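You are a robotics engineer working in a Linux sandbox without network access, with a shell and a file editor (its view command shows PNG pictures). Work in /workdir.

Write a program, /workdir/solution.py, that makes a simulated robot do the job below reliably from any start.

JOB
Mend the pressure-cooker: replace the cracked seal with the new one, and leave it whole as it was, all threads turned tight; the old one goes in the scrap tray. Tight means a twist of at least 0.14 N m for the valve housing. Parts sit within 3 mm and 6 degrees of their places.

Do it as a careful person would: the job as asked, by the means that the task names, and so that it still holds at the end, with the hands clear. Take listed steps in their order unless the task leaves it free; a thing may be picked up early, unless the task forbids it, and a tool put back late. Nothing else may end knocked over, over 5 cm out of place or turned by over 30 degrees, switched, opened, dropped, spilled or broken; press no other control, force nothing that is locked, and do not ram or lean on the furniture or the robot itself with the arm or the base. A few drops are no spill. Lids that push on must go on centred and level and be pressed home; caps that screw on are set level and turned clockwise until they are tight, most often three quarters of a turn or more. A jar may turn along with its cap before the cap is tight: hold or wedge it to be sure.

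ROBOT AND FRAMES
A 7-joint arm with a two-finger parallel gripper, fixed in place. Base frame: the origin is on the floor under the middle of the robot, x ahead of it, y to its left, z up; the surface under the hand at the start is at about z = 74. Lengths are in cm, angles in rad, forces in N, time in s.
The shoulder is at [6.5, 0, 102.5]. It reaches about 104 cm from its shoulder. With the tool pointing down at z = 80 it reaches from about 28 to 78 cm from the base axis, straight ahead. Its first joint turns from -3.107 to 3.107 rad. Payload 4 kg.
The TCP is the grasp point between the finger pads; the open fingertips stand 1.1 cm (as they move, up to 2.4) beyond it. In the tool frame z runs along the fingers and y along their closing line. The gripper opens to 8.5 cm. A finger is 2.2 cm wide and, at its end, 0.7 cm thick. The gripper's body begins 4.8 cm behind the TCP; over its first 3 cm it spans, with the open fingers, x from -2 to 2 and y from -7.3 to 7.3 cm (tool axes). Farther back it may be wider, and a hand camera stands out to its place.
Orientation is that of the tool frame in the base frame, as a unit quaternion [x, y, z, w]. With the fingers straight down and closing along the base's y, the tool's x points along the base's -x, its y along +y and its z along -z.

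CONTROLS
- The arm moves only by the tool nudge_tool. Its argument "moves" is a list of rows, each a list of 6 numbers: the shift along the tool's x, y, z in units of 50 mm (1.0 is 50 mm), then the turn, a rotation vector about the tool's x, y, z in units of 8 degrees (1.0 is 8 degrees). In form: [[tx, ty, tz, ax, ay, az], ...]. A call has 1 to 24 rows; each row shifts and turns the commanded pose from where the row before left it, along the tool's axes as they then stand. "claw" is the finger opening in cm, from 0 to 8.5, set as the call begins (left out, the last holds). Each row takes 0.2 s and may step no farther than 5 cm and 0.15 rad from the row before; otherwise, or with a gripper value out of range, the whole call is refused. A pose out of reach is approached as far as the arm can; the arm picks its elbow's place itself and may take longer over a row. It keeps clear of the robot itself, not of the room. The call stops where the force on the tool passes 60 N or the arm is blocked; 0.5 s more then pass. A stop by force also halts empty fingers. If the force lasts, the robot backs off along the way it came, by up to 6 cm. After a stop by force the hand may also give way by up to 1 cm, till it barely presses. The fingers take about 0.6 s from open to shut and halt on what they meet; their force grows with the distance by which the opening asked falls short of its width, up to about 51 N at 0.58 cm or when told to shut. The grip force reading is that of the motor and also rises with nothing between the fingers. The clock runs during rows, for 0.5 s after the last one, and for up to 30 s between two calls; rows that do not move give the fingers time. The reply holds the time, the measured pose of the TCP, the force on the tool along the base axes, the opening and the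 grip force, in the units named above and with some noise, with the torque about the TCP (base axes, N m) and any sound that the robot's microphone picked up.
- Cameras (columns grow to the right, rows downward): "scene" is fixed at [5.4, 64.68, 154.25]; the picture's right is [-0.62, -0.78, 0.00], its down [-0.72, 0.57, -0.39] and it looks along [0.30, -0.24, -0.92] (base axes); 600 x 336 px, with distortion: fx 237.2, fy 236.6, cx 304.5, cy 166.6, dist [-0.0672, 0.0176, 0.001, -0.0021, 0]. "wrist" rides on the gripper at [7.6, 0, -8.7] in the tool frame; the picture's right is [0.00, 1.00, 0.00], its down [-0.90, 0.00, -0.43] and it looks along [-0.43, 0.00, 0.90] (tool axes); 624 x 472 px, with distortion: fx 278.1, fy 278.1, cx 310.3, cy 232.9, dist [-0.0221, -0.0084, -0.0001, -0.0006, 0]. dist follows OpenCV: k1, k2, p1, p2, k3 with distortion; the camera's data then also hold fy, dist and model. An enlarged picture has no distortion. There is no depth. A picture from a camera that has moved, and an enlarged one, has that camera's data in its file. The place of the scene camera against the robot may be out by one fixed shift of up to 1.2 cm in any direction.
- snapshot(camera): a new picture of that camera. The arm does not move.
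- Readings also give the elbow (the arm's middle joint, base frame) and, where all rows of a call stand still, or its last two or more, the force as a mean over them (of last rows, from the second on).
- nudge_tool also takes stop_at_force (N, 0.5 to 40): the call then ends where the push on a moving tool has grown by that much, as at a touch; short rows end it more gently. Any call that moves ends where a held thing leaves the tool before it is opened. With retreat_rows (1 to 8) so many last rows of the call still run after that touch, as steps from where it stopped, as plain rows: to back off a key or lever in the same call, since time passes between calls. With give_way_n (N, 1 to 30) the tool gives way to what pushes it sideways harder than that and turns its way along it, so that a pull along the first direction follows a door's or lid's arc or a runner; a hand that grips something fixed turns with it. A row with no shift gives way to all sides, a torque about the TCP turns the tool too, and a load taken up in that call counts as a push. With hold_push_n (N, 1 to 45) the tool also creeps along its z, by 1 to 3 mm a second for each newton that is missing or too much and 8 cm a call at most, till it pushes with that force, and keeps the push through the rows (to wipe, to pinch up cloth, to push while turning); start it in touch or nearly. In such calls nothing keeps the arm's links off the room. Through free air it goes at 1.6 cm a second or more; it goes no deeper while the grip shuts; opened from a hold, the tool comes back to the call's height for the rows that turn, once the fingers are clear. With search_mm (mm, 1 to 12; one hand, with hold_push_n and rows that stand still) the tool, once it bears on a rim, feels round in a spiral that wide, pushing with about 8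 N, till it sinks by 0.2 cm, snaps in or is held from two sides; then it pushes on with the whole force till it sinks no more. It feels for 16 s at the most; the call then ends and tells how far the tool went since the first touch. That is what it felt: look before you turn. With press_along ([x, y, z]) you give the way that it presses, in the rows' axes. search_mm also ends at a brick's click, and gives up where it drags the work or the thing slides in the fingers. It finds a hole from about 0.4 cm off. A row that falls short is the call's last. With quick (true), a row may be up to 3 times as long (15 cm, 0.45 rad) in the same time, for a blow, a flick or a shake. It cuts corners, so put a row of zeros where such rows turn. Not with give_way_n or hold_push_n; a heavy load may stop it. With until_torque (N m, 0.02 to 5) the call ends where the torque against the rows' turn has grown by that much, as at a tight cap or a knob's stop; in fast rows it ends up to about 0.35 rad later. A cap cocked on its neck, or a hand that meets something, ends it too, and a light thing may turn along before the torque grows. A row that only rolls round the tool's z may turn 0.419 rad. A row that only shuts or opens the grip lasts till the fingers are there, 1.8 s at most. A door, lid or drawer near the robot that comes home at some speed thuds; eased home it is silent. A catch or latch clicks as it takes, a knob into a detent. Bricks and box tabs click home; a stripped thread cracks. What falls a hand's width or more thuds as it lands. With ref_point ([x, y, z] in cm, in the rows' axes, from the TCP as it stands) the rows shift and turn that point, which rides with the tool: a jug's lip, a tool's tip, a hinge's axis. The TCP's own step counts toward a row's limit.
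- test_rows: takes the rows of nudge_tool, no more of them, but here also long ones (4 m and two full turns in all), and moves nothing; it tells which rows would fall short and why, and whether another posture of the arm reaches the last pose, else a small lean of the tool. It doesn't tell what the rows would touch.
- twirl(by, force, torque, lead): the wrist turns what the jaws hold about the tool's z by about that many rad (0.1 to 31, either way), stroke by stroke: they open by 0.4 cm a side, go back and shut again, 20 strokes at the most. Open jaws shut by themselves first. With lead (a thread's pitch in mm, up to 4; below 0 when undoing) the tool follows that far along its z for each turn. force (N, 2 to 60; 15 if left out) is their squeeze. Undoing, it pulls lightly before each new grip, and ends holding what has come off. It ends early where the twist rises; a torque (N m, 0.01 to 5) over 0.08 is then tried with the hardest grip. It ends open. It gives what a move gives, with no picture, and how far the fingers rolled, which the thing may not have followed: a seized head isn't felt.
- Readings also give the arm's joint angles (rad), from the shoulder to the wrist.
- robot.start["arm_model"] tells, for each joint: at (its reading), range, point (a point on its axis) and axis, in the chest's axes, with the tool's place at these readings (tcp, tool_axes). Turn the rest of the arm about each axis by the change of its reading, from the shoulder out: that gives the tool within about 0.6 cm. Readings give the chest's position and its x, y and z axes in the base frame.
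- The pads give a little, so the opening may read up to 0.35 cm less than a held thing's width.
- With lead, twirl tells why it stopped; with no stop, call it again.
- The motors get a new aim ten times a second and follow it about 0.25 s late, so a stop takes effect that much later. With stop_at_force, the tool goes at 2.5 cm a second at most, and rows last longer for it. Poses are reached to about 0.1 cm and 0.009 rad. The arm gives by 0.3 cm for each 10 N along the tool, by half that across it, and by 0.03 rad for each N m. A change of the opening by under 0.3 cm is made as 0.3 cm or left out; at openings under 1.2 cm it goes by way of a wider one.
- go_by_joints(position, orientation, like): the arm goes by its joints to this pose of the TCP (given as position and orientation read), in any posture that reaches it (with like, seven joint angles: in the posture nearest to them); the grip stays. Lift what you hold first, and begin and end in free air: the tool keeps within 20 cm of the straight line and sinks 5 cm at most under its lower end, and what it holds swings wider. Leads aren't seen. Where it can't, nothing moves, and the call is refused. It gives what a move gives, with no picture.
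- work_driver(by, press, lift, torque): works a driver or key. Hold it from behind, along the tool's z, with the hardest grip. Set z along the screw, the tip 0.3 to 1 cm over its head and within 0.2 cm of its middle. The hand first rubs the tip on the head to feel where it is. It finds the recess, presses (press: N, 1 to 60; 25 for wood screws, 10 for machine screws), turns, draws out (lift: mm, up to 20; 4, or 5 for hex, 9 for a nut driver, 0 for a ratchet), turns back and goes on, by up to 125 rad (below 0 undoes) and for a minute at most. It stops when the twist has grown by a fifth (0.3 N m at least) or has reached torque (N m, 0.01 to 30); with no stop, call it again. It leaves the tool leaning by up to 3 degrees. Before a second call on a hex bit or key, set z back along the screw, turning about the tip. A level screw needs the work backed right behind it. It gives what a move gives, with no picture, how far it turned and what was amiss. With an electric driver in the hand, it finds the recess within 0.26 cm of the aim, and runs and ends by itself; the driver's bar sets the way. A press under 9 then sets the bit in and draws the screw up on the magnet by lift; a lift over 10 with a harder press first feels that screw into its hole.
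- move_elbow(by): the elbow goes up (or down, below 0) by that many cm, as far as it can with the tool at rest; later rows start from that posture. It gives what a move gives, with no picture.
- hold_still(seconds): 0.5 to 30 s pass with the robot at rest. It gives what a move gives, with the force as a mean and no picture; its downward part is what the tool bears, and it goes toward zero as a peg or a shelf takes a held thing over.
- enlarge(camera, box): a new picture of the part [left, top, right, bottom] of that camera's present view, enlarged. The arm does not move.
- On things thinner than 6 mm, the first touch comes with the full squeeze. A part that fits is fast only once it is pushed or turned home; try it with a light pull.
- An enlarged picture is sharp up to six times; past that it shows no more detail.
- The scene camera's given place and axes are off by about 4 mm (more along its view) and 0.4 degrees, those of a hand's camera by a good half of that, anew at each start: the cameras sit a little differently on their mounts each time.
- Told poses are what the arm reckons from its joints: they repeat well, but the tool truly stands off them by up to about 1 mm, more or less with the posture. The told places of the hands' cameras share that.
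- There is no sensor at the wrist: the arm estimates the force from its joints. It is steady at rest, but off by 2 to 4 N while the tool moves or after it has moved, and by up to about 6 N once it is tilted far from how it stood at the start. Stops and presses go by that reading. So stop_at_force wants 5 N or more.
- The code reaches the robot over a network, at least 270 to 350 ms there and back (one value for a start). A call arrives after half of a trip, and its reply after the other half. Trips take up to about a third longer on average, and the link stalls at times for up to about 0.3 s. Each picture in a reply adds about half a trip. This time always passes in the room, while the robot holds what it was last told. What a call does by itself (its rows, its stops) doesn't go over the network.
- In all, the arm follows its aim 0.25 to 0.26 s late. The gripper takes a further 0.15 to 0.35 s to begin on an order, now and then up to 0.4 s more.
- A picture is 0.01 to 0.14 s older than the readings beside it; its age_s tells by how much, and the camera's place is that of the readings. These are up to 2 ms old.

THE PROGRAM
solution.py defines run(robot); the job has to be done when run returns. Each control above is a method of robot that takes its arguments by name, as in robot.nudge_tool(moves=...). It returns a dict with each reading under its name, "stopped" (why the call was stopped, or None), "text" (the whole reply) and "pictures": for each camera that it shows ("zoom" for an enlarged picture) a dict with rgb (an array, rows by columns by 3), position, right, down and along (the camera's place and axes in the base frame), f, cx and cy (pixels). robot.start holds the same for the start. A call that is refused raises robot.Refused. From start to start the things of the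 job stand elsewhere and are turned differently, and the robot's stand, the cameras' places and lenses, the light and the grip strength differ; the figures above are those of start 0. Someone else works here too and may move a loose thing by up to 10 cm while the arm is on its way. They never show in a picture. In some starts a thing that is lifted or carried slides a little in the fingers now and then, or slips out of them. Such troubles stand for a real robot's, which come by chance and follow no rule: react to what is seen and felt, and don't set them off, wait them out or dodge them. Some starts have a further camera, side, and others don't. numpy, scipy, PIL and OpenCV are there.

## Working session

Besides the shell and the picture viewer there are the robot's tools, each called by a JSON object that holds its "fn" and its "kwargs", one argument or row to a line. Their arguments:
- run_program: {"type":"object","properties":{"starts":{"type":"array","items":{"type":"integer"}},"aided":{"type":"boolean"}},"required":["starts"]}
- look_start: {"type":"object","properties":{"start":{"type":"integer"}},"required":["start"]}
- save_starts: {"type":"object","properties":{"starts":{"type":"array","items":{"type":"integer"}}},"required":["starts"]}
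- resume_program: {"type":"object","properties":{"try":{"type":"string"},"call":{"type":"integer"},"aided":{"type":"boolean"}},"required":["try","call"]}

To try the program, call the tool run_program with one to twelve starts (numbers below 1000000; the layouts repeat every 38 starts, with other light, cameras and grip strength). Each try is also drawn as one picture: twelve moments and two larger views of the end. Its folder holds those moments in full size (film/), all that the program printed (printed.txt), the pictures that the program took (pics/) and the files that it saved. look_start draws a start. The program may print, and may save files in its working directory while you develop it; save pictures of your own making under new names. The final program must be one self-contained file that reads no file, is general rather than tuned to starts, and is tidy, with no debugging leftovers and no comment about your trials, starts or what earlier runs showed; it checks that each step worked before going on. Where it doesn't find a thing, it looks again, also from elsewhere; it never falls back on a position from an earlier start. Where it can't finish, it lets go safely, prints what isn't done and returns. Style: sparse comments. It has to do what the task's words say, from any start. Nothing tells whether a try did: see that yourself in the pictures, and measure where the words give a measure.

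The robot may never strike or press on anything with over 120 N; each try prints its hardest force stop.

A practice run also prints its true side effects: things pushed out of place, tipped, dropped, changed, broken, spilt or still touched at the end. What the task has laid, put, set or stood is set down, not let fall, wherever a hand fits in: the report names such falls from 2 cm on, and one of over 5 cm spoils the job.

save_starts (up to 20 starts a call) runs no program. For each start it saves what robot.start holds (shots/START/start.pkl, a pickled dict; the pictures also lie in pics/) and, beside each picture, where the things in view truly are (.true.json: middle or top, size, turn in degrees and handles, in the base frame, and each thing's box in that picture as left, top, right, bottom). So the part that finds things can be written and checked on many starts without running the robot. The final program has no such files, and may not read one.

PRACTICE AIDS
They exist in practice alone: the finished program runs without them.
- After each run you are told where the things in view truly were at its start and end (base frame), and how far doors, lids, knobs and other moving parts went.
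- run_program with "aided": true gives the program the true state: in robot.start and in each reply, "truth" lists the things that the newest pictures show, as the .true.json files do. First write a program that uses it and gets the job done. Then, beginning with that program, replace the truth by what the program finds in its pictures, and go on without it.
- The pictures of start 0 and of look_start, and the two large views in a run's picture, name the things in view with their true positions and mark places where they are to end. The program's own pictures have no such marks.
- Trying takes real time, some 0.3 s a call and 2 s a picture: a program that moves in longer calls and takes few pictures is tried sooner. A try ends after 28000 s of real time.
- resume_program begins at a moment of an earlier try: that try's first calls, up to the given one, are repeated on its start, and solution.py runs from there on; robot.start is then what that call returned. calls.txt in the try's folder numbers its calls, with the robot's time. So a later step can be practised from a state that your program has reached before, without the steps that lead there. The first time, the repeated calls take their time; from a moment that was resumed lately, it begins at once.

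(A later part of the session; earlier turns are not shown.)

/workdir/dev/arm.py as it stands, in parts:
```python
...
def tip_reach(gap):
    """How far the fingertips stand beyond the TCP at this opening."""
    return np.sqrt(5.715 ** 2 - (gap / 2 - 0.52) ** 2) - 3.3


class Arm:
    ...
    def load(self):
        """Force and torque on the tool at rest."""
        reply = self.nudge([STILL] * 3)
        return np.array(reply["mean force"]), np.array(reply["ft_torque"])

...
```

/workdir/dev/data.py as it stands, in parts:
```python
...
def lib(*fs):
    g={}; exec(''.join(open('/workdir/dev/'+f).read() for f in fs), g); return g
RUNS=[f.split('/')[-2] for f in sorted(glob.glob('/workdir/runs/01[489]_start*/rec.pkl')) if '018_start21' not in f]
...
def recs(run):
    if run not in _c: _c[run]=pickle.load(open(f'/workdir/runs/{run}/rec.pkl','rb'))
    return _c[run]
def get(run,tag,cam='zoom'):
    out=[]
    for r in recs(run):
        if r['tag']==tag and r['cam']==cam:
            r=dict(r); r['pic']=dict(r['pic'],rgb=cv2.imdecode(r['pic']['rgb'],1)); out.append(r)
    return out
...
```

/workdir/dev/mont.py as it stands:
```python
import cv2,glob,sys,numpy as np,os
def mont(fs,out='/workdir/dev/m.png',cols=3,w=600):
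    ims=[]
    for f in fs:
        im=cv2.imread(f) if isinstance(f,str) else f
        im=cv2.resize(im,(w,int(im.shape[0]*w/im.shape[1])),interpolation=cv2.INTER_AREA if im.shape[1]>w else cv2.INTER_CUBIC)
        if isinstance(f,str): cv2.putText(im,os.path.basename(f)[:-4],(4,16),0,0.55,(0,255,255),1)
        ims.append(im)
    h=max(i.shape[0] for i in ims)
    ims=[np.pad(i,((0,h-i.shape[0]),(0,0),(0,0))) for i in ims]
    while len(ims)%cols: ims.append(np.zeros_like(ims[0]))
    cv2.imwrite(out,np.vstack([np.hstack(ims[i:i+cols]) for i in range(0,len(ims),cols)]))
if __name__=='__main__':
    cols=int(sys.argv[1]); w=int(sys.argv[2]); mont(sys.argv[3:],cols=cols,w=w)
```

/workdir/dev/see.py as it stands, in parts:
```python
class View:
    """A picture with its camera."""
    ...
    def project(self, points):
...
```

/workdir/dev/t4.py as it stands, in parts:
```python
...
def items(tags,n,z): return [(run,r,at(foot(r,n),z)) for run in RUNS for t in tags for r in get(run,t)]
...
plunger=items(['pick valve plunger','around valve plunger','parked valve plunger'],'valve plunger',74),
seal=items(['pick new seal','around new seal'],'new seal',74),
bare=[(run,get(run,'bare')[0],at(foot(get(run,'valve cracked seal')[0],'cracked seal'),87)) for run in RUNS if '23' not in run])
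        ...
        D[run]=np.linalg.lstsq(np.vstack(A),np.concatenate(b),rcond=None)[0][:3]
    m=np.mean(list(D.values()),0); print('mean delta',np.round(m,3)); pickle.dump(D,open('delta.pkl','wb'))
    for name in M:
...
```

```bash
cd /workdir && cat dev/see.py && cat dev/data.py && cat dev/devarm.py && cat dev/mk.sh
```

```text
class View:
    """A picture with its camera."""

    def __init__(self, picture, shift=0.0):
        self.rgb = np.ascontiguousarray(picture["rgb"], np.uint8)
        self.eye = np.array(picture["position"], float) + shift
        self.axes = np.array([picture[k] for k in ("right", "down", "along")], float)
        self.focal = np.array([picture["f"], picture.get("fy", picture["f"])], float)
        self.middle = np.array([picture["cx"], picture["cy"]], float)
        self.dist = picture.get("dist")
        self.size = np.array(self.rgb.shape[1::-1])
        self.fields = {}

    def project(self, points):
        local = (points - self.eye) @ self.axes.T
        xy = local[..., :2] / np.maximum(local[..., 2:], 1e-3)
        if self.dist is not None:
            k1, k2, p1, p2, k3 = self.dist
            x, y = xy[..., 0], xy[..., 1]
            r2 = np.minimum(x * x + y * y, 3.0)
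            scale = 1 + r2 * (k1 + r2 * (k2 + r2 * k3))
            bend = np.where(r2 < 3.0, 1.0, 0.0)
            xy = np.stack([x * scale + bend * (2 * p1 * x * y + p2 * (r2 + 2 * x * x)),
                           y * scale + bend * (2 * p2 * x * y + p1 * (r2 + 2 * y * y))], -1)
        return self.middle + self.focal * xy

    def sample(self, image, pixels):
        flat = np.clip(pixels, -9, 9999).astype(np.float32).reshape(-1, pixels.shape[-2], 2)
        return cv2.remap(image, flat, None, cv2.INTER_LINEAR).reshape(pixels.shape[:-1] + image.shape[2:])

    def shows(self, points):
        pixels = self.project(points)
        return np.all((pixels > 2) & (pixels < self.size - 3), -1)

    def pixels_per_cm(self, point):
        return self.focal[0] / max((point - self.eye) @ self.axes[2], 1.0)

    def field(self, level):
        """Edge directions as doubled angles, made independent of contrast."""
        if level not in self.fields:
            image = self.rgb.astype(np.float32)
            for _ in range(level):
                image = cv2.pyrDown(image)
            image = cv2.GaussianBlur(image, (0, 0), 0.7 if level else 1.0)
            gx, gy = (cv2.Scharr(image, -1, *d, scale=1 / 32) for d in ((1, 0), (0, 1)))
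            xx, yy, xy = (gx * gx).sum(-1), (gy * gy).sum(-1), (gx * gy).sum(-1)
            energy = cv2.GaussianBlur(xx + yy, (0, 0), 2.0)
            floor = 3 * np.percentile(energy, 30) + 0.6 * 2 ** level
            field = np.dstack([xx - yy, 2 * xy]) / (0.5 * (energy + xx + yy) + floor)[..., None]
            self.fields[level] = cv2.GaussianBlur(field.astype(np.float32), (0, 0), 0.6)
        return self.fields[level]

    def edge_match(self, points, tangents, grain):
        """Per point, about 1 where the picture has an edge along the tangent; grain is in cm."""
        density = self.pixels_per_cm(points.reshape(-1, 3)[::97].mean(0))
        level = int(np.clip(np.round(np.log2(density * grain)), 0, 4))
        pixels = self.project(points)
        dx, dy = np.moveaxis(self.project(points + 0.01 * tangents) - pixels, -1, 0)
        found = self.sample(self.field(level), pixels / 2 ** level)
        return (found[..., 0] * (dy * dy - dx * dx) - found[..., 1] * 2 * dx * dy) / (dx * dx + dy * dy + 1e-12)


class Pose:
    """Where a turned part is: the middle of its foot and its axis."""

    def __init__(self, foot, axis=UP, score=0.0):
        self.foot, self.axis, self.score = np.array(foot, float), unit(axis), score

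    def point(self, height):
        return self.foot + height * self.axis

    @property
    def tilt(self):
        return np.arccos(np.clip(self.axis[2], -1, 1))


class Shape:
    """A solid of revolution, given as rings (inner radius, outer radius, from, to) and the rims that show."""

    def __init__(self, rings, rims):
        self.rings, self.rims = np.array(rings, float), np.array(rims, float)
        self.radius, self.height = self.rings[:, 1].max(), self.rings[:, 3].max()

    def carrying(self, other, height):
        return Shape([*self.rings, *(other.rings + [0, 0, height, height])],
                     [*self.rims, *(other.rims + [0, height])])

    def holds(self, pose, points, skin=0.04):
        h = (points - pose.foot) @ pose.axis
        r = np.linalg.norm(points - pose.foot - h[..., None] * pose.axis, axis=-1)
        inside = np.zeros(h.shape, bool)
        for r0, r1, h0, h1 in self.rings:
            inside |= (r >= r0 + skin * (r0 > 0)) & (r < r1 - skin) & (h > h0 + 0.01) & (h < h1 - 0.01)
        return inside

    def outline(self, pose, eye, count=240, hidden=None):
        """Points and tangents of the edges that the eye can see."""
        sight = eye - pose.foot
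        side = unit(np.cross(pose.axis, sight) + 1e-9)
        front = np.cross(side, pose.axis)
        spacing = (2 * np.pi * np.sqrt(self.rims[:, 0] * self.radius).sum() + 2 * self.height) / count
        points, tangents = [], []
        for r, h in self.rims:
            n = int(2 * np.pi * np.sqrt(r * self.radius) / spacing) + 2
            angle = (np.arange(n)[:, None] + 0.5) * 2 * np.pi / n
            points.append(pose.point(h) + r * (np.cos(angle) * front + np.sin(angle) * side))
            tangents.append(np.cos(angle) * side - np.sin(angle) * front)
        for _, r, h0, h1 in self.rings:
            h = np.arange(h0 + spacing / 2, h1, spacing)[:, None]
            cosine = r / max(sight @ front, 1e-6)
            for sign in (-1, 1) if cosine < 0.8 else ():
                points.append(pose.point(h) + r * (cosine * front + sign * np.sqrt(1 - cosine ** 2) * side))
                tangents.append(0 * h + pose.axis)
        points, tangents = np.concatenate(points), np.concatenate(tangents)
        rays = (eye - points) / np.linalg.norm(eye - points, axis=1, keepdims=True)
        way = points + np.geomspace(0.08, 7.0, 26)[:, None, None] * rays
        covered = self.holds(pose, way)
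        if hidden:
            covered |= hidden(way)
        seen = ~covered.any(0)
        return points[seen], tangents[seen]


def scan(view, shape, pose, shifts, grain, hidden=None, count=120):
    """How well the shape fits the picture at each of these shifts from the pose."""
    points, tangents = shape.outline(pose, view.eye, count, hidden)
    if len(points) < 8:
        return np.zeros(len(shifts))
    return np.concatenate([view.edge_match(points + shifts[i:i + 2000, None], tangents, grain).mean(1)
                           for i in range(0, len(shifts), 2000)])


def refine(view, shape, pose, slack, hidden=None, grains=(0.08, 0.04, 0.02)):
    """Best fit near a pose. Each row of slack is a shift and a turn by which the pose may well be off."""
    rng, slack = np.random.default_rng(0), np.array(slack, float)
    pivot, n = pose.point(shape.height / 2), len(slack)
    mean, cover = np.zeros(n), np.eye(n)

    def moved(step):
        turn = turn_by(step[3:])
        return Pose(pivot + step[:3] + turn @ (pose.foot - pivot), turn @ pose.axis)

    best = pose
    for grain in grains:
        points, tangents = shape.outline(best, view.eye, 300, hidden)
        if len(points) < 20:
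            return Pose(pose.foot, pose.axis)
        now = mean @ slack
        back = turn_by(now[3:])
        points, tangents = (points - pivot - now[:3]) @ back, tangents @ back
        for _ in range(6):
            tries = mean + rng.standard_normal((160, n)) @ np.linalg.cholesky(cover + 1e-9 * np.eye(n)).T
            tries[0] = mean
            steps = tries @ slack
            turns = turn_by(steps[:, 3:]).transpose(0, 2, 1)
            scores = view.edge_match(points @ turns + pivot + steps[:, None, :3], tangents @ turns, grain).mean(1)
            top = np.argsort(0.004 * (tries ** 2).sum(1) - scores)[:20]
            weights = np.log(21 / np.arange(1, 21))
            weights /= weights.sum()
            off = tries[top] - mean
            cover = 0.15 * cover + 0.85 * (weights * off.T) @ off
            mean = mean + weights @ off
        best = moved(mean @ slack)
        best.score = scores[top[0]]
        cover = 2 * cover
    return best


def leeway(across, up=0.0, tilt=0.0):
    return [row for row in np.diag([across, across, up, tilt, tilt, 0.0]) if row.any()]
import pickle, glob, cv2, numpy as np, sys
from mont import mont
def lib(*fs):
    g={}; exec(''.join(open('/workdir/dev/'+f).read() for f in fs), g); return g
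RUNS=[f.split('/')[-2] for f in sorted(glob.glob('/workdir/runs/01[489]_start*/rec.pkl')) if '018_start21' not in f]
_c={}
def recs(run):
    if run not in _c: _c[run]=pickle.load(open(f'/workdir/runs/{run}/rec.pkl','rb'))
    return _c[run]
def get(run,tag,cam='zoom'):
    out=[]
    for r in recs(run):
        if r['tag']==tag and r['cam']==cam:
            r=dict(r); r['pic']=dict(r['pic'],rgb=cv2.imdecode(r['pic']['rgb'],1)); out.append(r)
    return out
HT={'steam hood':5.3,'valve housing':4.0,'valve plunger':4.1,'cracked seal':0.9,'new seal':0.9}
def foot(r,n):
    t=r['all'][n]; return np.array(t['centre'],float)-[0,0,HT[n]/2]
def draw(view,shape,pose,hidden=None,txt='',im=None,col=(0,255,255)):
    if im is None: im=view.rgb[:,:,::-1].copy()
    p,t=shape.outline(pose,view.eye,400,hidden)
    for u in view.project(p): cv2.circle(im,tuple(int(x) for x in np.clip(u,-999,9999)*8),9,col,-1,cv2.LINE_AA,3)
    cv2.putText(im,txt,(4,24),0,0.8,(0,255,255),2); return im
import pickle
REC = []
TR = {}
LOG = open('log.txt', 'w')
def log(*a): print(*a, file=LOG, flush=True)
class DevArm(Arm):
    def call(self, control, **args):
        r = Arm.call(self, control, **args)
        for t in r.get('truth', []) or []: TR[t['name']] = dict(t, t=self.state['clock'])
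        if 'position' in r:
            std = ('joints allow','stopped','mean force','clock','position','orientation','wrist_force','ft_torque','finger_gap','grasp_force','joint angles','elbow','chest position','chest axes')
            extra = [l[:110] for l in r['text'].split('\n') if not l.startswith(std)]
            a = {k: v for k, v in args.items() if k != 'moves'}
            log(f"  t={r['clock']} {control[:5]}{len(args.get('moves',[]))} {a} p={r['position']} F={r['wrist_force']} Tz={r['ft_torque'][2]} gap={r['finger_gap']} g={r['grasp_force']} j={np.round(r['joint angles'],2).tolist()} {(r['stopped'] or '')[:200]} {extra or ''}")
        return r
    def rec(self, tag, r):
        name, pic = list(r['pictures'].items())[0]
        q = dict(pic); q['rgb'] = cv2.imencode('.png', pic['rgb'])[1]
        REC.append(dict(tag=tag, cam=name, pic=q, p=self.p, R=self.R, gap=self.gap, truth=r.get('truth'), all=dict(TR), t=self.state['clock']))
        return pic
    def snap(self, tag, cam='wrist'): return self.rec(tag, self.call('snapshot', camera=cam))
    def zoom(self, tag, P, rad):
        d = self.R.T @ (P - self.p) - [7.6, 0, -8.7]
        z = d @ [-0.4315, 0, 0.9021]; u = 310 + 278 * d[1] / z; v = 233 + 278 * (d @ [-0.9021, 0, -0.4315]) / z
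        h = max(39, 278 * rad / z); w = h * 624 / 472
        box = [int(np.clip(x, 0, m)) for x, m in zip((u - w, v - h, u + w, v + h), (624, 472) * 2)]
        return self.rec(tag, self.call('enlarge', camera='wrist', box=box))

#!/bin/bash
cd /workdir/dev; cat "$@" > /workdir/solution.py
```

```bash
cd /workdir && cat dev/aid1.py
```

```text
import pickle
REC = []
TR = {}
class DevArm(Arm):
    def call(self, control, **args):
        r = Arm.call(self, control, **args)
        for t in r.get('truth', []) or []: TR[t['name']] = dict(t, t=self.state['clock'])
        if 'position' in r:
            std = ('joints allow','stopped','mean force','clock','position','orientation','wrist_force','ft_torque','finger_gap','grasp_force','joint angles','elbow','chest position','chest axes')
            extra = [l[:110] for l in r['text'].split('\n') if not l.startswith(std)]
            a = {k: v for k, v in args.items() if k != 'moves'}
            print(f"  t={r['clock']} {control[:5]}{len(args.get('moves',[]))} {a} p={r['position']} F={r['wrist_force']} Tz={r['ft_torque'][2]} gap={r['finger_gap']} g={r['grasp_force']} j={np.round(r['joint angles'],2).tolist()} {(r['stopped'] or '')[:60]} {extra or ''}")
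        return r
    def rec(self, tag, r):
        name, pic = list(r['pictures'].items())[0]
        q = dict(pic); q['rgb'] = cv2.imencode('.png', pic['rgb'])[1]
        REC.append(dict(tag=tag, cam=name, pic=q, p=self.p, R=self.R, gap=self.gap, truth=r.get('truth'), all=dict(TR), t=self.state['clock']))
        return pic
    def snap(self, tag, cam='wrist'): return self.rec(tag, self.call('snapshot', camera=cam))
    def zoom(self, tag, P, rad):
        d = self.R.T @ (P - self.p) - [7.6, 0, -8.7]
        z = d @ [-0.4315, 0, 0.9021]; u = 310 + 278 * d[1] / z; v = 233 + 278 * (d @ [-0.9021, 0, -0.4315]) / z
        h = max(39, 278 * rad / z); w = h * 624 / 472
        box = [int(np.clip(x, 0, m)) for x, m in zip((u - w, v - h, u + w, v + h), (624, 472) * 2)]
        return self.rec(tag, self.call('enlarge', camera='wrist', box=box))

def project(pic,P):
    d=np.asarray(P,float)-pic['position']; z=d@pic['along']; z=np.maximum(z,1e-3)
    x=d@pic['right']/z; y=d@pic['down']/z
    if 'dist' in pic:
        k1,k2,p1,p2,k3=pic['dist']; r2=np.minimum(x*x+y*y,4); s=1+r2*(k1+r2*(k2+r2*k3))
        x,y=x*s+2*p1*x*y+p2*(r2+2*x*x), y*s+p1*(r2+2*y*y)+2*p2*x*y
    return np.stack([pic['cx']+pic['f']*x,pic['cy']+pic.get('fy',pic['f'])*y],-1)

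def parking(a, pics, H, others):
    X, Y = np.meshgrid(np.arange(-40, 100.), np.arange(-100, 100.), indexing='ij')
    free = np.zeros(X.shape, bool)
    for pic in pics:
        uv = project(pic, np.stack([X, Y, 0 * X + 74], -1)).astype(np.float32)
        hsv = cv2.cvtColor(cv2.remap(cv2.blur(pic['rgb'], (3, 3)), uv[..., 0], uv[..., 1], cv2.INTER_LINEAR), cv2.COLOR_RGB2HSV)
        free |= (hsv[..., 0] > 55) & (hsv[..., 0] < 92) & (hsv[..., 1] > 45) & (hsv[..., 2] > 35)
    room = ndimage.distance_transform_edt(free)
    r = np.hypot(X - 6, Y); dH = np.hypot(X - H[0], Y - H[1]); spots = []
    for k in range(3):
        cost = dH + 10 * np.maximum(0, 9 - room) + 10 * np.maximum(0, 21 - dH) + 10 * np.maximum(0, r - 66) + 10 * np.maximum(0, 38 - r)
        for o in others + spots: cost += 10 * np.maximum(0, 10 - np.hypot(X - o[0], Y - o[1]))
        i = np.unravel_index(cost.argmin(), cost.shape); spots.append(np.array([X[i], Y[i], 0]))
    return spots

H_ = {'steam hood': 5.3, 'valve housing': 4.0, 'valve plunger': 4.1, 'cracked seal': 0.9, 'new seal': 0.9}
HOME = {'steam hood': 86.5, 'valve housing': 87.1, 'valve plunger': 89.0, 'cracked seal': 88.1, 'new seal': 88.1}
GZ0 = {'steam hood': 3.6, 'valve housing': 3.1, 'valve plunger': 4.0, 'cracked seal': 2.45, 'new seal': 2.45}
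OPEN = {'steam hood': 8, 'valve housing': 6, 'valve plunger': 3, 'cracked seal': 4.2, 'new seal': 4.2}
SHUT = {'new seal': 2.2}
RAD = {'steam hood': 4.2, 'valve housing': 3.2, 'valve plunger': 2.8, 'cracked seal': 2.2, 'new seal': 2.2}

def job(a):
    for t in a.robot.start['truth']: TR[t['name']] = t
    def C(n): return np.array(TR[n].get('centre', TR[n].get('top')), float)
    def say(tag, *names):
        print('##', tag, a.state['clock'], [(n, TR[n].get('centre', TR[n].get('top')), TR[n].get('tilt'), TR[n].get('yaw'), TR[n].get('t')) for n in names if n in TR])
    def hop(p, R, z=98.5, **k):
        q = a.p; pts = [at(q, max(q[2], z)), at(p, max(p[2], z)), p]
        if np.hypot(*(q - p)[:2]) < 8: pts = [p]
        a.travel(pts, R, **k)
    GZ = dict(GZ0); H = C('steam hood')
    mid = (H * 2 + C('cooker scrap')) / 3; b = a.bearing(mid)
    S = at(a.shoulder + 52 * heading(b), 114)
    Rs = turn_by(heading(b - np.pi / 2) * 0.25) @ a.facing(S)
    a.call('go_by_joints', position=S.tolist(), orientation=Rotation.from_matrix(Rs).as_quat().tolist(), like=[float(b), 0.3, 0, 1.4, 0, 1.2, 0])
    pics = [a.snap('survey'), a.snap('survey', 'scene')]
    H = C('steam hood'); C0 = C('pressure cooker'); say('survey', *TR)
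    spots = dict(zip(['valve plunger', 'valve housing', 'steam hood'], parking(a, pics, H, [C('new seal')])))
    print(spots)
    p = at(H, 102); a.travel([at(H, 108), p], a.lean_out(p, a.facing(H))); a.snap('valve high')
    for roll, z in ((-1.9, 96), (1.9, 96), (0, 96)):
        H = C('steam hood'); a.travel([at(H, z)], a.facing(H, roll)); a.load(); a.snap('calib'); a.zoom('calib', at(H, 90.5), 4.2)
    say('calib', 'steam hood', 'pressure cooker')
    def inhand(n, tag):
        a.zoom(tag + ' ' + n, a.p + a.R[:, 2] * (GZ[n] - H_[n] * 0.7), RAD[n])
        off = a.R.T @ (C(n) - a.p) if n in TR else None
        print('## INHAND', tag, n, a.state['clock'], None if off is None else np.round(off, 2), TR.get(n, {}).get('tilt'), 'gap', a.gap, 'seen', TR.get(n, {}).get('t'))
        if a.state['grasp_force'] < 2.5 or a.gap < 0.3:
            a.call('hold_still', seconds=3); a.snap('lost'); a.snap('lost', 'scene'); say('LOST ' + n, *TR)
            raise Trouble('lost ' + n)
        return off
    def set_down(n, P, floor=74.0):
        p = at(P, floor + GZ[n] + 1.5); R = a.lean_out(p, a.facing(p))
        hop(p, R); off = inhand(n, 'carried'); gz = off[2] + H_[n] / 2
        a.line(at(P, floor + gz - 0.8), step=0.3, stop_at_force=6); a.grip(OPEN[n] if n != 'cracked seal' else 3.6)
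        p = at(P, floor + H_[n] + 6); a.travel([p], a.lean_out(p, R)); a.zoom('parked ' + n, at(P, floor + H_[n] / 2), RAD[n] + 1); say('parked', n)
    def valve(n):
        nonlocal H
        hop(at(H, 96), a.facing(H), claw=OPEN[n]); a.snap('valve ' + n); a.zoom('valve ' + n, at(H, HOME[n] + H_[n] * 0.6), RAD[n] + 0.5); H = C(n); say('valve', n, 'pressure cooker')
        p = at(H, HOME[n] + GZ[n]); a.line(p, a.facing(H)); a.settle(p, a.facing(H)); a.zoom('around valve ' + n, at(H, HOME[n] + H_[n] * 0.6), RAD[n] + 0.5)
    def pick(n):
        for k in range(3):
            GZ[n] = GZ0[n]; P = C(n); p = at(P, 74 + H_[n] + 7); hop(p, a.lean_out(p, a.facing(p)), claw=OPEN[n]); a.snap('pick ' + n); say('pick', n)
            if np.linalg.norm(C(n) - P) < 1: break
            print('## MOVED', n, P, C(n))
        a.zoom('pick ' + n, C(n), RAD[n] + 1)
        P = C(n); p = at(C(n), 74 + GZ[n]); R = a.lean_out(p, a.facing(p), 73); a.line(p, R); a.settle(p, R); a.zoom('around ' + n, P, RAD[n] + 0.5); a.snap('around ' + n, 'scene')
        if np.linalg.norm(C(n) - P) > 0.5:
            print('## MOVED late', n, P, TR[n]); a.line(p + 8 * UP); a.snap('moved'); return pick(n)
        a.grip(SHUT.get(n, 0))
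        a.line(p + 3 * UP); inhand(n, 'lifted')
    def offer(n, clear):
        R = a.facing(H); p = at(H, clear + GZ[n]); hop(p, R, z=max(p[2], 96)); a.settle(p, R)
        a.snap('offer ' + n); off = inhand(n, 'offer'); a.zoom('target ' + n, at(H, 89), 3.2); say('offer', 'pressure cooker', 'valve plunger')
        shift = R @ off; shift[2] = 0
        if np.linalg.norm(shift) > 0.12: p = p - shift; a.settle(p, R)
        GZ[n] = off[2] + H_[n] / 2
        return p, R
    def back(n):
        a.line(at(H, 96), a.facing(H)); a.snap('fitted ' + n); a.zoom('fitted ' + n, at(H, HOME[n] + H_[n] * 0.6), RAD[n] + 0.5); say('fitted', n, 'pressure cooker')

    n = 'steam hood'; valve(n); a.grip(0); a.zoom('gripped ' + n, at(H, 90.5), 4.2)
    for k in range(9):
        r = a.nudge([[0, 0, -0.04, 0, 0, 0], STILL])
        if 'pop' in r['text']: break
    print('## hood pull', k)
    a.line(at(H, 97.3), step=1.5); inhand(n, 'lifted'); set_down(n, spots[n])
    n = 'valve housing'; valve(n)
    for k in range(8):
        a.roll(a.roll_now() + 2.3); z = min(a.p[2], 90.7); a.settle(at(H, z), a.facing(H, a.roll_now())); a.grip(0)
        a.roll(-4.6, lead=0.2)
        if k >= 3:
            r = a.line(a.p + 1.2 * UP, step=0.2, stop_at_force=7)
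            if not r['stopped']: break
        a.grip(5.2)
    print('## strokes', k + 1)
    a.line(at(H, 96.8), step=1.5); a.roll(a.roll_now()); inhand(n, 'lifted'); set_down(n, spots[n])
    n = 'valve plunger'; valve(n); a.grip(0); a.line(a.p + 2.5 * UP, step=1); inhand(n, 'lifted'); set_down(n, spots[n])
    n = 'cracked seal'; valve(n); a.grip(0)
    for k in range(6): a.nudge([[0, 0, -0.06, 0, 0, 0], STILL])
    a.line(at(H, 95), step=1); inhand(n, 'lifted'); a.zoom('bare', at(H, 88.7), 2.7); a.snap('bare'); a.snap('tray', 'scene')
    T = C('cooker scrap'); p = at(T, 90); hop(p, a.lean_out(p, a.facing(p))); a.snap('tray'); say('tray', 'cooker scrap'); inhand(n, 'carried')
    set_down(n, C('cooker scrap'), 74.4)
    n = 'new seal'; pick(n); p, R = offer(n, 92.5); a.zoom('bare', at(H, 88.7), 2.7)
    a.settle(at(p, 89.9 + GZ[n]), R, 0.05); a.zoom('above ' + n, at(H, 90), 2.2); a.line(at(p, 89.35 + GZ[n])); a.zoom('on ' + n, at(H, 89.5), 2.2); a.grip(3.6); a.line(at(H, 93.5)); a.zoom('perched ' + n, at(H, 89.5), 2.2); say('perched', n)
    a.settle(at(H, 93.2), R); a.grip(1.5)
    a.line(at(H, 92.0), step=0.2); a.nudge([STILL] * 8, hold_push_n=40); print('## pressed', a.p, a.state['wrist_force']); back(n)
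    n = 'valve plunger'; pick(n); p, R = offer(n, 91.5); a.line(at(p, 88.4 + GZ[n]), step=0.3, stop_at_force=6); a.grip(3); back(n)
    n = 'valve housing'; pick(n); p, R = offer(n, 93.7); a.line(at(p, 87.1 + GZ[n]), step=0.4, stop_at_force=7); a.zoom('on ' + n, at(H, 91), 3.2); say('on', n)
    for k in range(8):
        a.grip(5.2); a.roll(a.roll_now() - 2.3); a.settle(at(H, 90.4), a.facing(H, a.roll_now())); a.grip(0); a.load()
        r = a.roll(4.6, rate=0.24 if k < 3 else 0.12, lead=0.2, until_torque=0.35); a.load()
        a.zoom('screw', at(H, 91), 3.2); say('screw', n, 'pressure cooker')
        if r['stopped'] and k > 2: break
    a.grip(6); a.line(at(H, 96)); a.roll(a.roll_now()); H = C(n); back(n)
    n = 'steam hood'; pick(n); p, R = offer(n, 93.6); a.line(at(p, 86.2 + GZ[n]), step=0.4, stop_at_force=7); say('on')
    a.grip(7); a.line(at(H, 95.2), a.lean_out(at(H, 95.2), R)); a.zoom('perched ' + n, at(H, 90.5), 4.2); a.grip(3); a.line(at(H, 94.0), step=0.3)
    r = a.nudge([STILL] * 8, hold_push_n=42); print('## pressed', a.p, a.state['wrist_force'], 'snap' in r['text']); back(n)

def run(robot):
    a = DevArm(robot)
    try: job(a)
    except Trouble as e: print('## TROUBLE', e)
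    finally: pickle.dump(REC, open('rec.pkl', 'wb'))
    print('.' * 1500)
```

```bash
cd /workdir/dev && cat mont.py rec.py lg.sh; python3 -c "
from data import *
print(RUNS)
import collections
print([ (r['tag'],r['cam']) for r in recs(RUNS[3])])
r=get(RUNS[3],'survey','wrist')[0]
print({k:(v if k!='rgb' else v.shape) for k,v in r['pic'].items()})
for k,v in r['all'].items(): print(k,v)
"; nproc; free -g
```

```text
import cv2,glob,sys,numpy as np,os
def mont(fs,out='/workdir/dev/m.png',cols=3,w=600):
    ims=[]
    for f in fs:
        im=cv2.imread(f) if isinstance(f,str) else f
        im=cv2.resize(im,(w,int(im.shape[0]*w/im.shape[1])),interpolation=cv2.INTER_AREA if im.shape[1]>w else cv2.INTER_CUBIC)
        if isinstance(f,str): cv2.putText(im,os.path.basename(f)[:-4],(4,16),0,0.55,(0,255,255),1)
        ims.append(im)
    h=max(i.shape[0] for i in ims)
    ims=[np.pad(i,((0,h-i.shape[0]),(0,0),(0,0))) for i in ims]
    while len(ims)%cols: ims.append(np.zeros_like(ims[0]))
    cv2.imwrite(out,np.vstack([np.hstack(ims[i:i+cols]) for i in range(0,len(ims),cols)]))
if __name__=='__main__':
    cols=int(sys.argv[1]); w=int(sys.argv[2]); mont(sys.argv[3:],cols=cols,w=w)
import pickle, cv2, numpy as np, sys
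from mont import mont
def recs(run):
    R=pickle.load(open(f'/workdir/runs/{run}/rec.pkl','rb'))
    for r in R: r['pic']['rgb']=cv2.imdecode(r['pic']['rgb'],1)
    return R
if __name__=='__main__':
    ims=[]
    for run in sys.argv[3].split(','):
        for r in recs(run):
            if any(r['tag'].startswith(t.split(':')[0]) and r['cam']==(t.split(':')+['zoom'])[1] for t in sys.argv[4:]):
                im=r['pic']['rgb'][:,:,::-1].copy(); cv2.putText(im,f"{run[9:]} {r['tag']} {r['t']}",(4,24),0,0.8,(0,255,255),2); ims.append(im)
    mont(ims,cols=int(sys.argv[1]),w=int(sys.argv[2]))
#!/bin/bash
# lg.sh run t0 t1
awk -v a=$2 -v b=$3 '/^  t=/{split($1,x,"="); t=x[2]} t>=a && t<=b && NF' /workdir/runs/$1/log.txt | sed 's/ j=\[[^]]*\]//; s/stop_at_force/saf/; s/the force on the tool changed.*/F/; s/, /,/g' | cut -c1-${4:-170}
['014_start1', '014_start2', '018_start10', '018_start11', '018_start15', '018_start27', '018_start3', '018_start4', '018_start5', '018_start6', '018_start7', '018_start8', '018_start9', '019_start12', '019_start13', '019_start14', '019_start16', '019_start17', '019_start18', '019_start19', '019_start20', '019_start21', '019_start22', '019_start23', '019_start26']
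[('survey', 'wrist'), ('survey', 'scene'), ('valve high', 'wrist'), ('calib', 'wrist'), ('calib', 'zoom'), ('calib', 'wrist'), ('calib', 'zoom'), ('calib', 'wrist'), ('calib', 'zoom'), ('valve steam hood', 'wrist'), ('valve steam hood', 'zoom'), ('gripped steam hood', 'zoom'), ('lifted steam hood', 'zoom'), ('carried steam hood', 'zoom'), ('parked steam hood', 'zoom'), ('valve valve housing', 'wrist'), ('valve valve housing', 'zoom'), ('lifted valve housing', 'zoom'), ('carried valve housing', 'zoom'), ('parked valve housing', 'zoom'), ('valve valve plunger', 'wrist'), ('valve valve plunger', 'zoom'), ('lifted valve plunger', 'zoom'), ('carried valve plunger', 'zoom'), ('parked valve plunger', 'zoom'), ('valve cracked seal', 'wrist'), ('valve cracked seal', 'zoom'), ('lifted cracked seal', 'zoom'), ('bare', 'zoom'), ('bare', 'wrist'), ('tray', 'scene'), ('tray', 'wrist'), ('carried cracked seal', 'zoom'), ('carried cracked seal', 'zoom'), ('parked cracked seal', 'zoom'), ('pick new seal', 'wrist'), ('pick new seal', 'zoom'), ('lifted new seal', 'zoom'), ('offer new seal', 'wrist'), ('offer new seal', 'zoom'), ('bare', 'zoom'), ('above new seal', 'zoom'), ('on new seal', 'zoom'), ('perched new seal', 'zoom'), ('fitted new seal', 'wrist'), ('fitted new seal', 'zoom'), ('pick valve plunger', 'wrist'), ('pick valve plunger', 'zoom'), ('lifted valve plunger', 'zoom'), ('offer valve plunger', 'wrist'), ('offer valve plunger', 'zoom'), ('fitted valve plunger', 'wrist'), ('fitted valve plunger', 'zoom'), ('pick valve housing', 'wrist'), ('pick valve housing', 'zoom'), ('lifted valve housing', 'zoom'), ('offer valve housing', 'wrist'), ('offer valve housing', 'zoom'), ('on valve housing', 'zoom'), ('screw', 'zoom'), ('screw', 'zoom'), ('screw', 'zoom'), ('screw', 'zoom'), ('screw',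 'zoom'), ('fitted valve housing', 'wrist'), ('fitted valve housing', 'zoom'), ('pick steam hood', 'wrist'), ('pick steam hood', 'zoom'), ('lifted steam hood', 'zoom'), ('offer steam hood', 'wrist'), ('offer steam hood', 'zoom'), ('fitted steam hood', 'wrist'), ('fitted steam hood', 'zoom')]
{'position': array([ 44.29,  42.44, 124.4 ]), 'right': array([ 0.7406, -0.672 ,  0.0016]), 'down': array([-0.6594, -0.7263,  0.1942]), 'along': array([-0.1293, -0.1448, -0.981 ]), 'f': 278.1, 'cx': 310.3, 'cy': 232.9, 'fy': 278.1, 'dist': array([-0.0221, -0.0084, -0.0001, -0.0006,  0.    ]), 'model': 'radial', 'age_s': 0.031, 'rgb': (472, 624, 3)}
pressure cooker {'name': 'pressure cooker', 'centre': [34.7, 49.8, 81.7], 'size': [37.0, 21.4, 15.5], 'yaw': 76.0, 'tilt': 0, 'foot_top_z': [74.0, 89.5], 't': 6.7}
new seal {'name': 'new seal', 'centre': [53.2, 37.0, 74.4], 'size': [2.6, 2.5, 0.9], 'yaw': 32.0, 'tilt': 0, 'foot_top_z': [74.0, 74.9], 't': 6.7}
valve plunger {'name': 'valve plunger', 'centre': [33.5, 44.9, 91.1], 'size': [2.2, 2.2, 4.1], 'yaw': 76.0, 'tilt': 0, 'foot_top_z': [89.0, 93.1], 't': 6.7}
steam hood {'name': 'steam hood', 'centre': [33.5, 44.9, 89.2], 'size': [5.4, 5.2, 5.3], 'yaw': 76.0, 'tilt': 0, 'foot_top_z': [86.5, 91.8], 't': 6.7}
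cooker scrap {'name': 'cooker scrap', 'top': [68.6, 40.2, 74.4], 'size': [12.4, 9.4], 'yaw': -58.0, 't': 6.7}
2
               total        used        free      shared  buff/cache   available
Mem:               3           0           2           0           0           3
Swap:              0           0           0
```

View /workdir/start0/pics/000_scene.png

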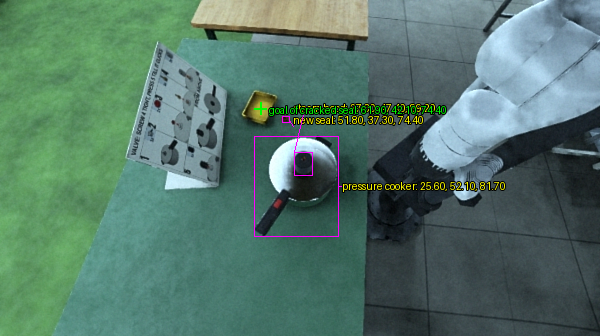

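```bash
cd /workdir/dev && python3 -c "
from data import *
ims=[]
for run in RUNS[2:22:2][:8]:
    r=get(run,'survey','wrist')[0]; ims.append(r['pic']['rgb'][:,:,::-1].copy())
mont(ims,cols=4,w=450)
"; cat maps.py | head -60; cat util.py
```

```text
from util import *
ims=[]
for s in range(38):
    d,th=load(s); pic=d['pictures']['scene']
    H=np.array(th['steam hood']['centre'])
    a=np.arctan2(H[1],H[0]-6.5)
    u,v=np.meshgrid(np.arange(-75,75,0.5),np.arange(115,-5,-0.5))
    X=6.5+v*np.cos(a)+u*np.sin(a); Y=v*np.sin(a)-u*np.cos(a)
    uv=project(pic,np.stack([X,Y,0*X+74],-1)).astype(np.float32)
    im=cv2.remap(pic['rgb'],uv[...,0],uv[...,1],cv2.INTER_LINEAR)
    cv2.circle(im,(150,230),140,(255,0,255),1); cv2.circle(im,(150,230),70,(255,0,255),1)
    r=np.hypot(H[1],H[0]-6.5); cv2.circle(im,(150,int(230-2*r)),21,(0,255,255),1)
    cv2.putText(im,str(s),(5,25),0,0.8,(255,255,0),2); ims.append(im)
while len(ims)<42: ims.append(0*ims[0])
cv2.imwrite('m.png',np.vstack([np.hstack(ims[i:i+6]) for i in range(0,42,6)])[:,:,::-1])
import pickle, json, glob, numpy as np, cv2
def load(s):
    d=pickle.load(open(f'/workdir/shots/{s}/start.pkl','rb')); th={}
    for f in glob.glob(f'/workdir/shots/{s}/pics/*.true.json'):
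        for t in json.load(open(f))['things']: th[t['name']]=t
    return d,th
def loadpic(f):
    f=f.replace('.png','').replace('.json','')
    p=json.load(open(f+'.json'))
    for k in ('position','right','down','along'): p[k]=np.array(p[k],float)
    p['rgb']=cv2.imread(f+'.png')[:,:,::-1].copy(); return p
def project(pic,P):
    d=np.asarray(P,float)-pic['position']; z=d@pic['along']; z=np.maximum(z,1e-3)
    x=d@pic['right']/z; y=d@pic['down']/z
    if 'dist' in pic:
        k1,k2,p1,p2,k3=pic['dist']; r2=np.minimum(x*x+y*y,4); s=1+r2*(k1+r2*(k2+r2*k3))
        x,y=x*s+2*p1*x*y+p2*(r2+2*x*x), y*s+p1*(r2+2*y*y)+2*p2*x*y
    return np.stack([pic['cx']+pic['f']*x,pic['cy']+pic.get('fy',pic['f'])*y],-1)
```

View /workdir/dev/m.png

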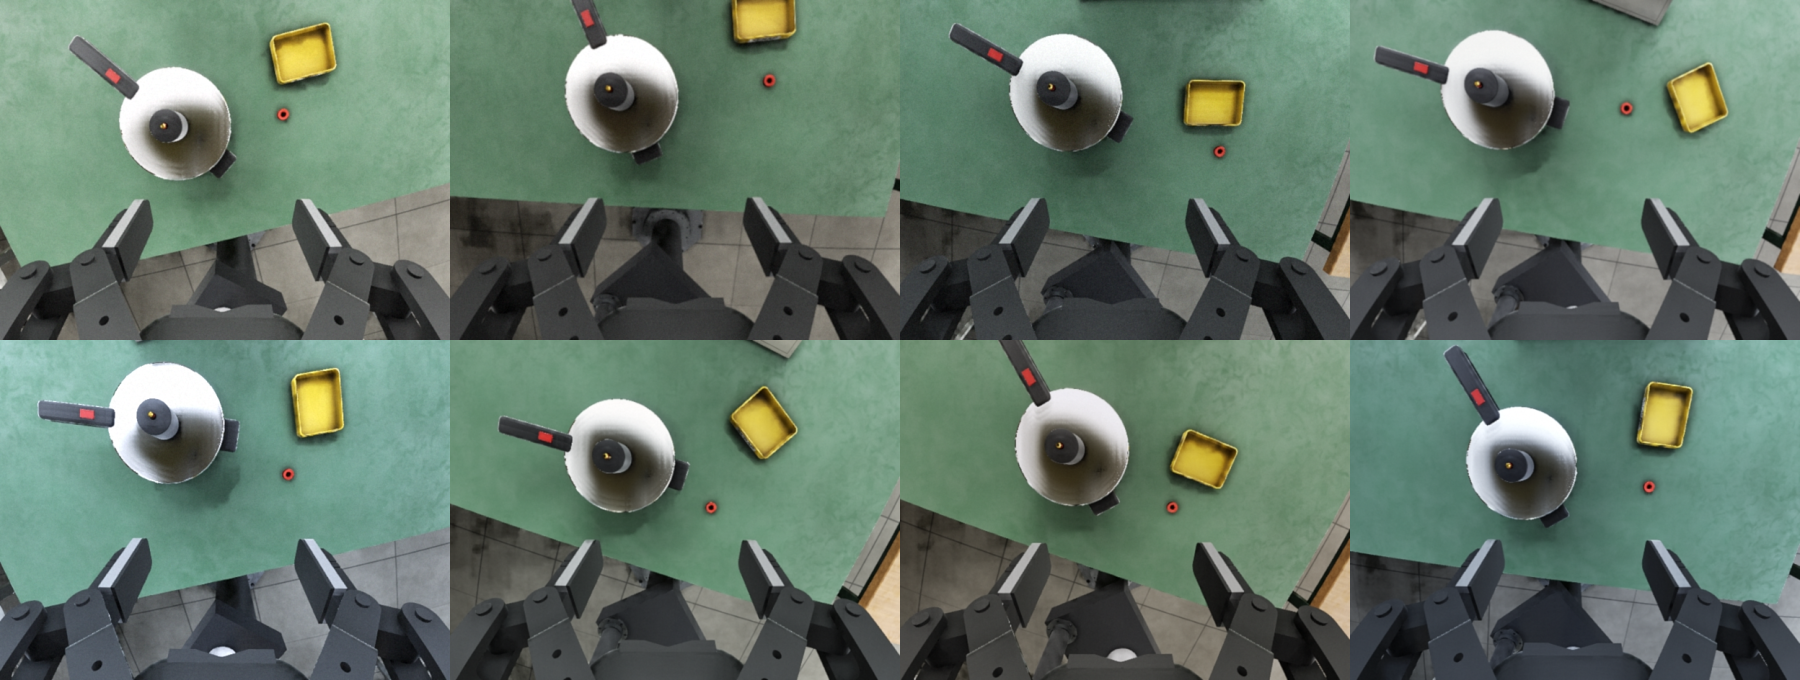

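```bash
cd /workdir/dev && cat > t5.py <<'E'
from data import *
g=lib('arm.py','see.py'); globals().update(g)
D=pickle.load(open('delta.pkl','rb'))
ims=[]
run='019_start13'
for tag in ['offer new seal','offer valve plunger','offer valve housing','offer steam hood','around new seal','bare','target valve housing','perched new seal']:
    rs=get(run,tag)
    if not rs: print('no',tag); continue
    r=rs[-1]; v=View(r['pic'], r['R']@D[run]); im=v.rgb[:,:,::-1].copy()
    gap=r['gap']; tip=tip_reach(gap)
    for s in (-1,1):
        for y in (gap/2,gap/2+0.7):
            P=np.array([[-1.1,s*y,tip-3.7],[-1.1,s*y,tip],[1.1,s*y,tip],[1.1,s*y,tip-3.7]])@r['R'].T+r['p']
            cv2.polylines(im,[np.round(v.project(P)).astype(np.int32)],True,(0,255,255),1)
    cv2.putText(im,tag+' %.2f'%gap,(4,24),0,0.8,(0,255,255),2); ims.append(im)
mont(ims,cols=4,w=480)
E
python3 t5.py
```

```text
(no output)
```

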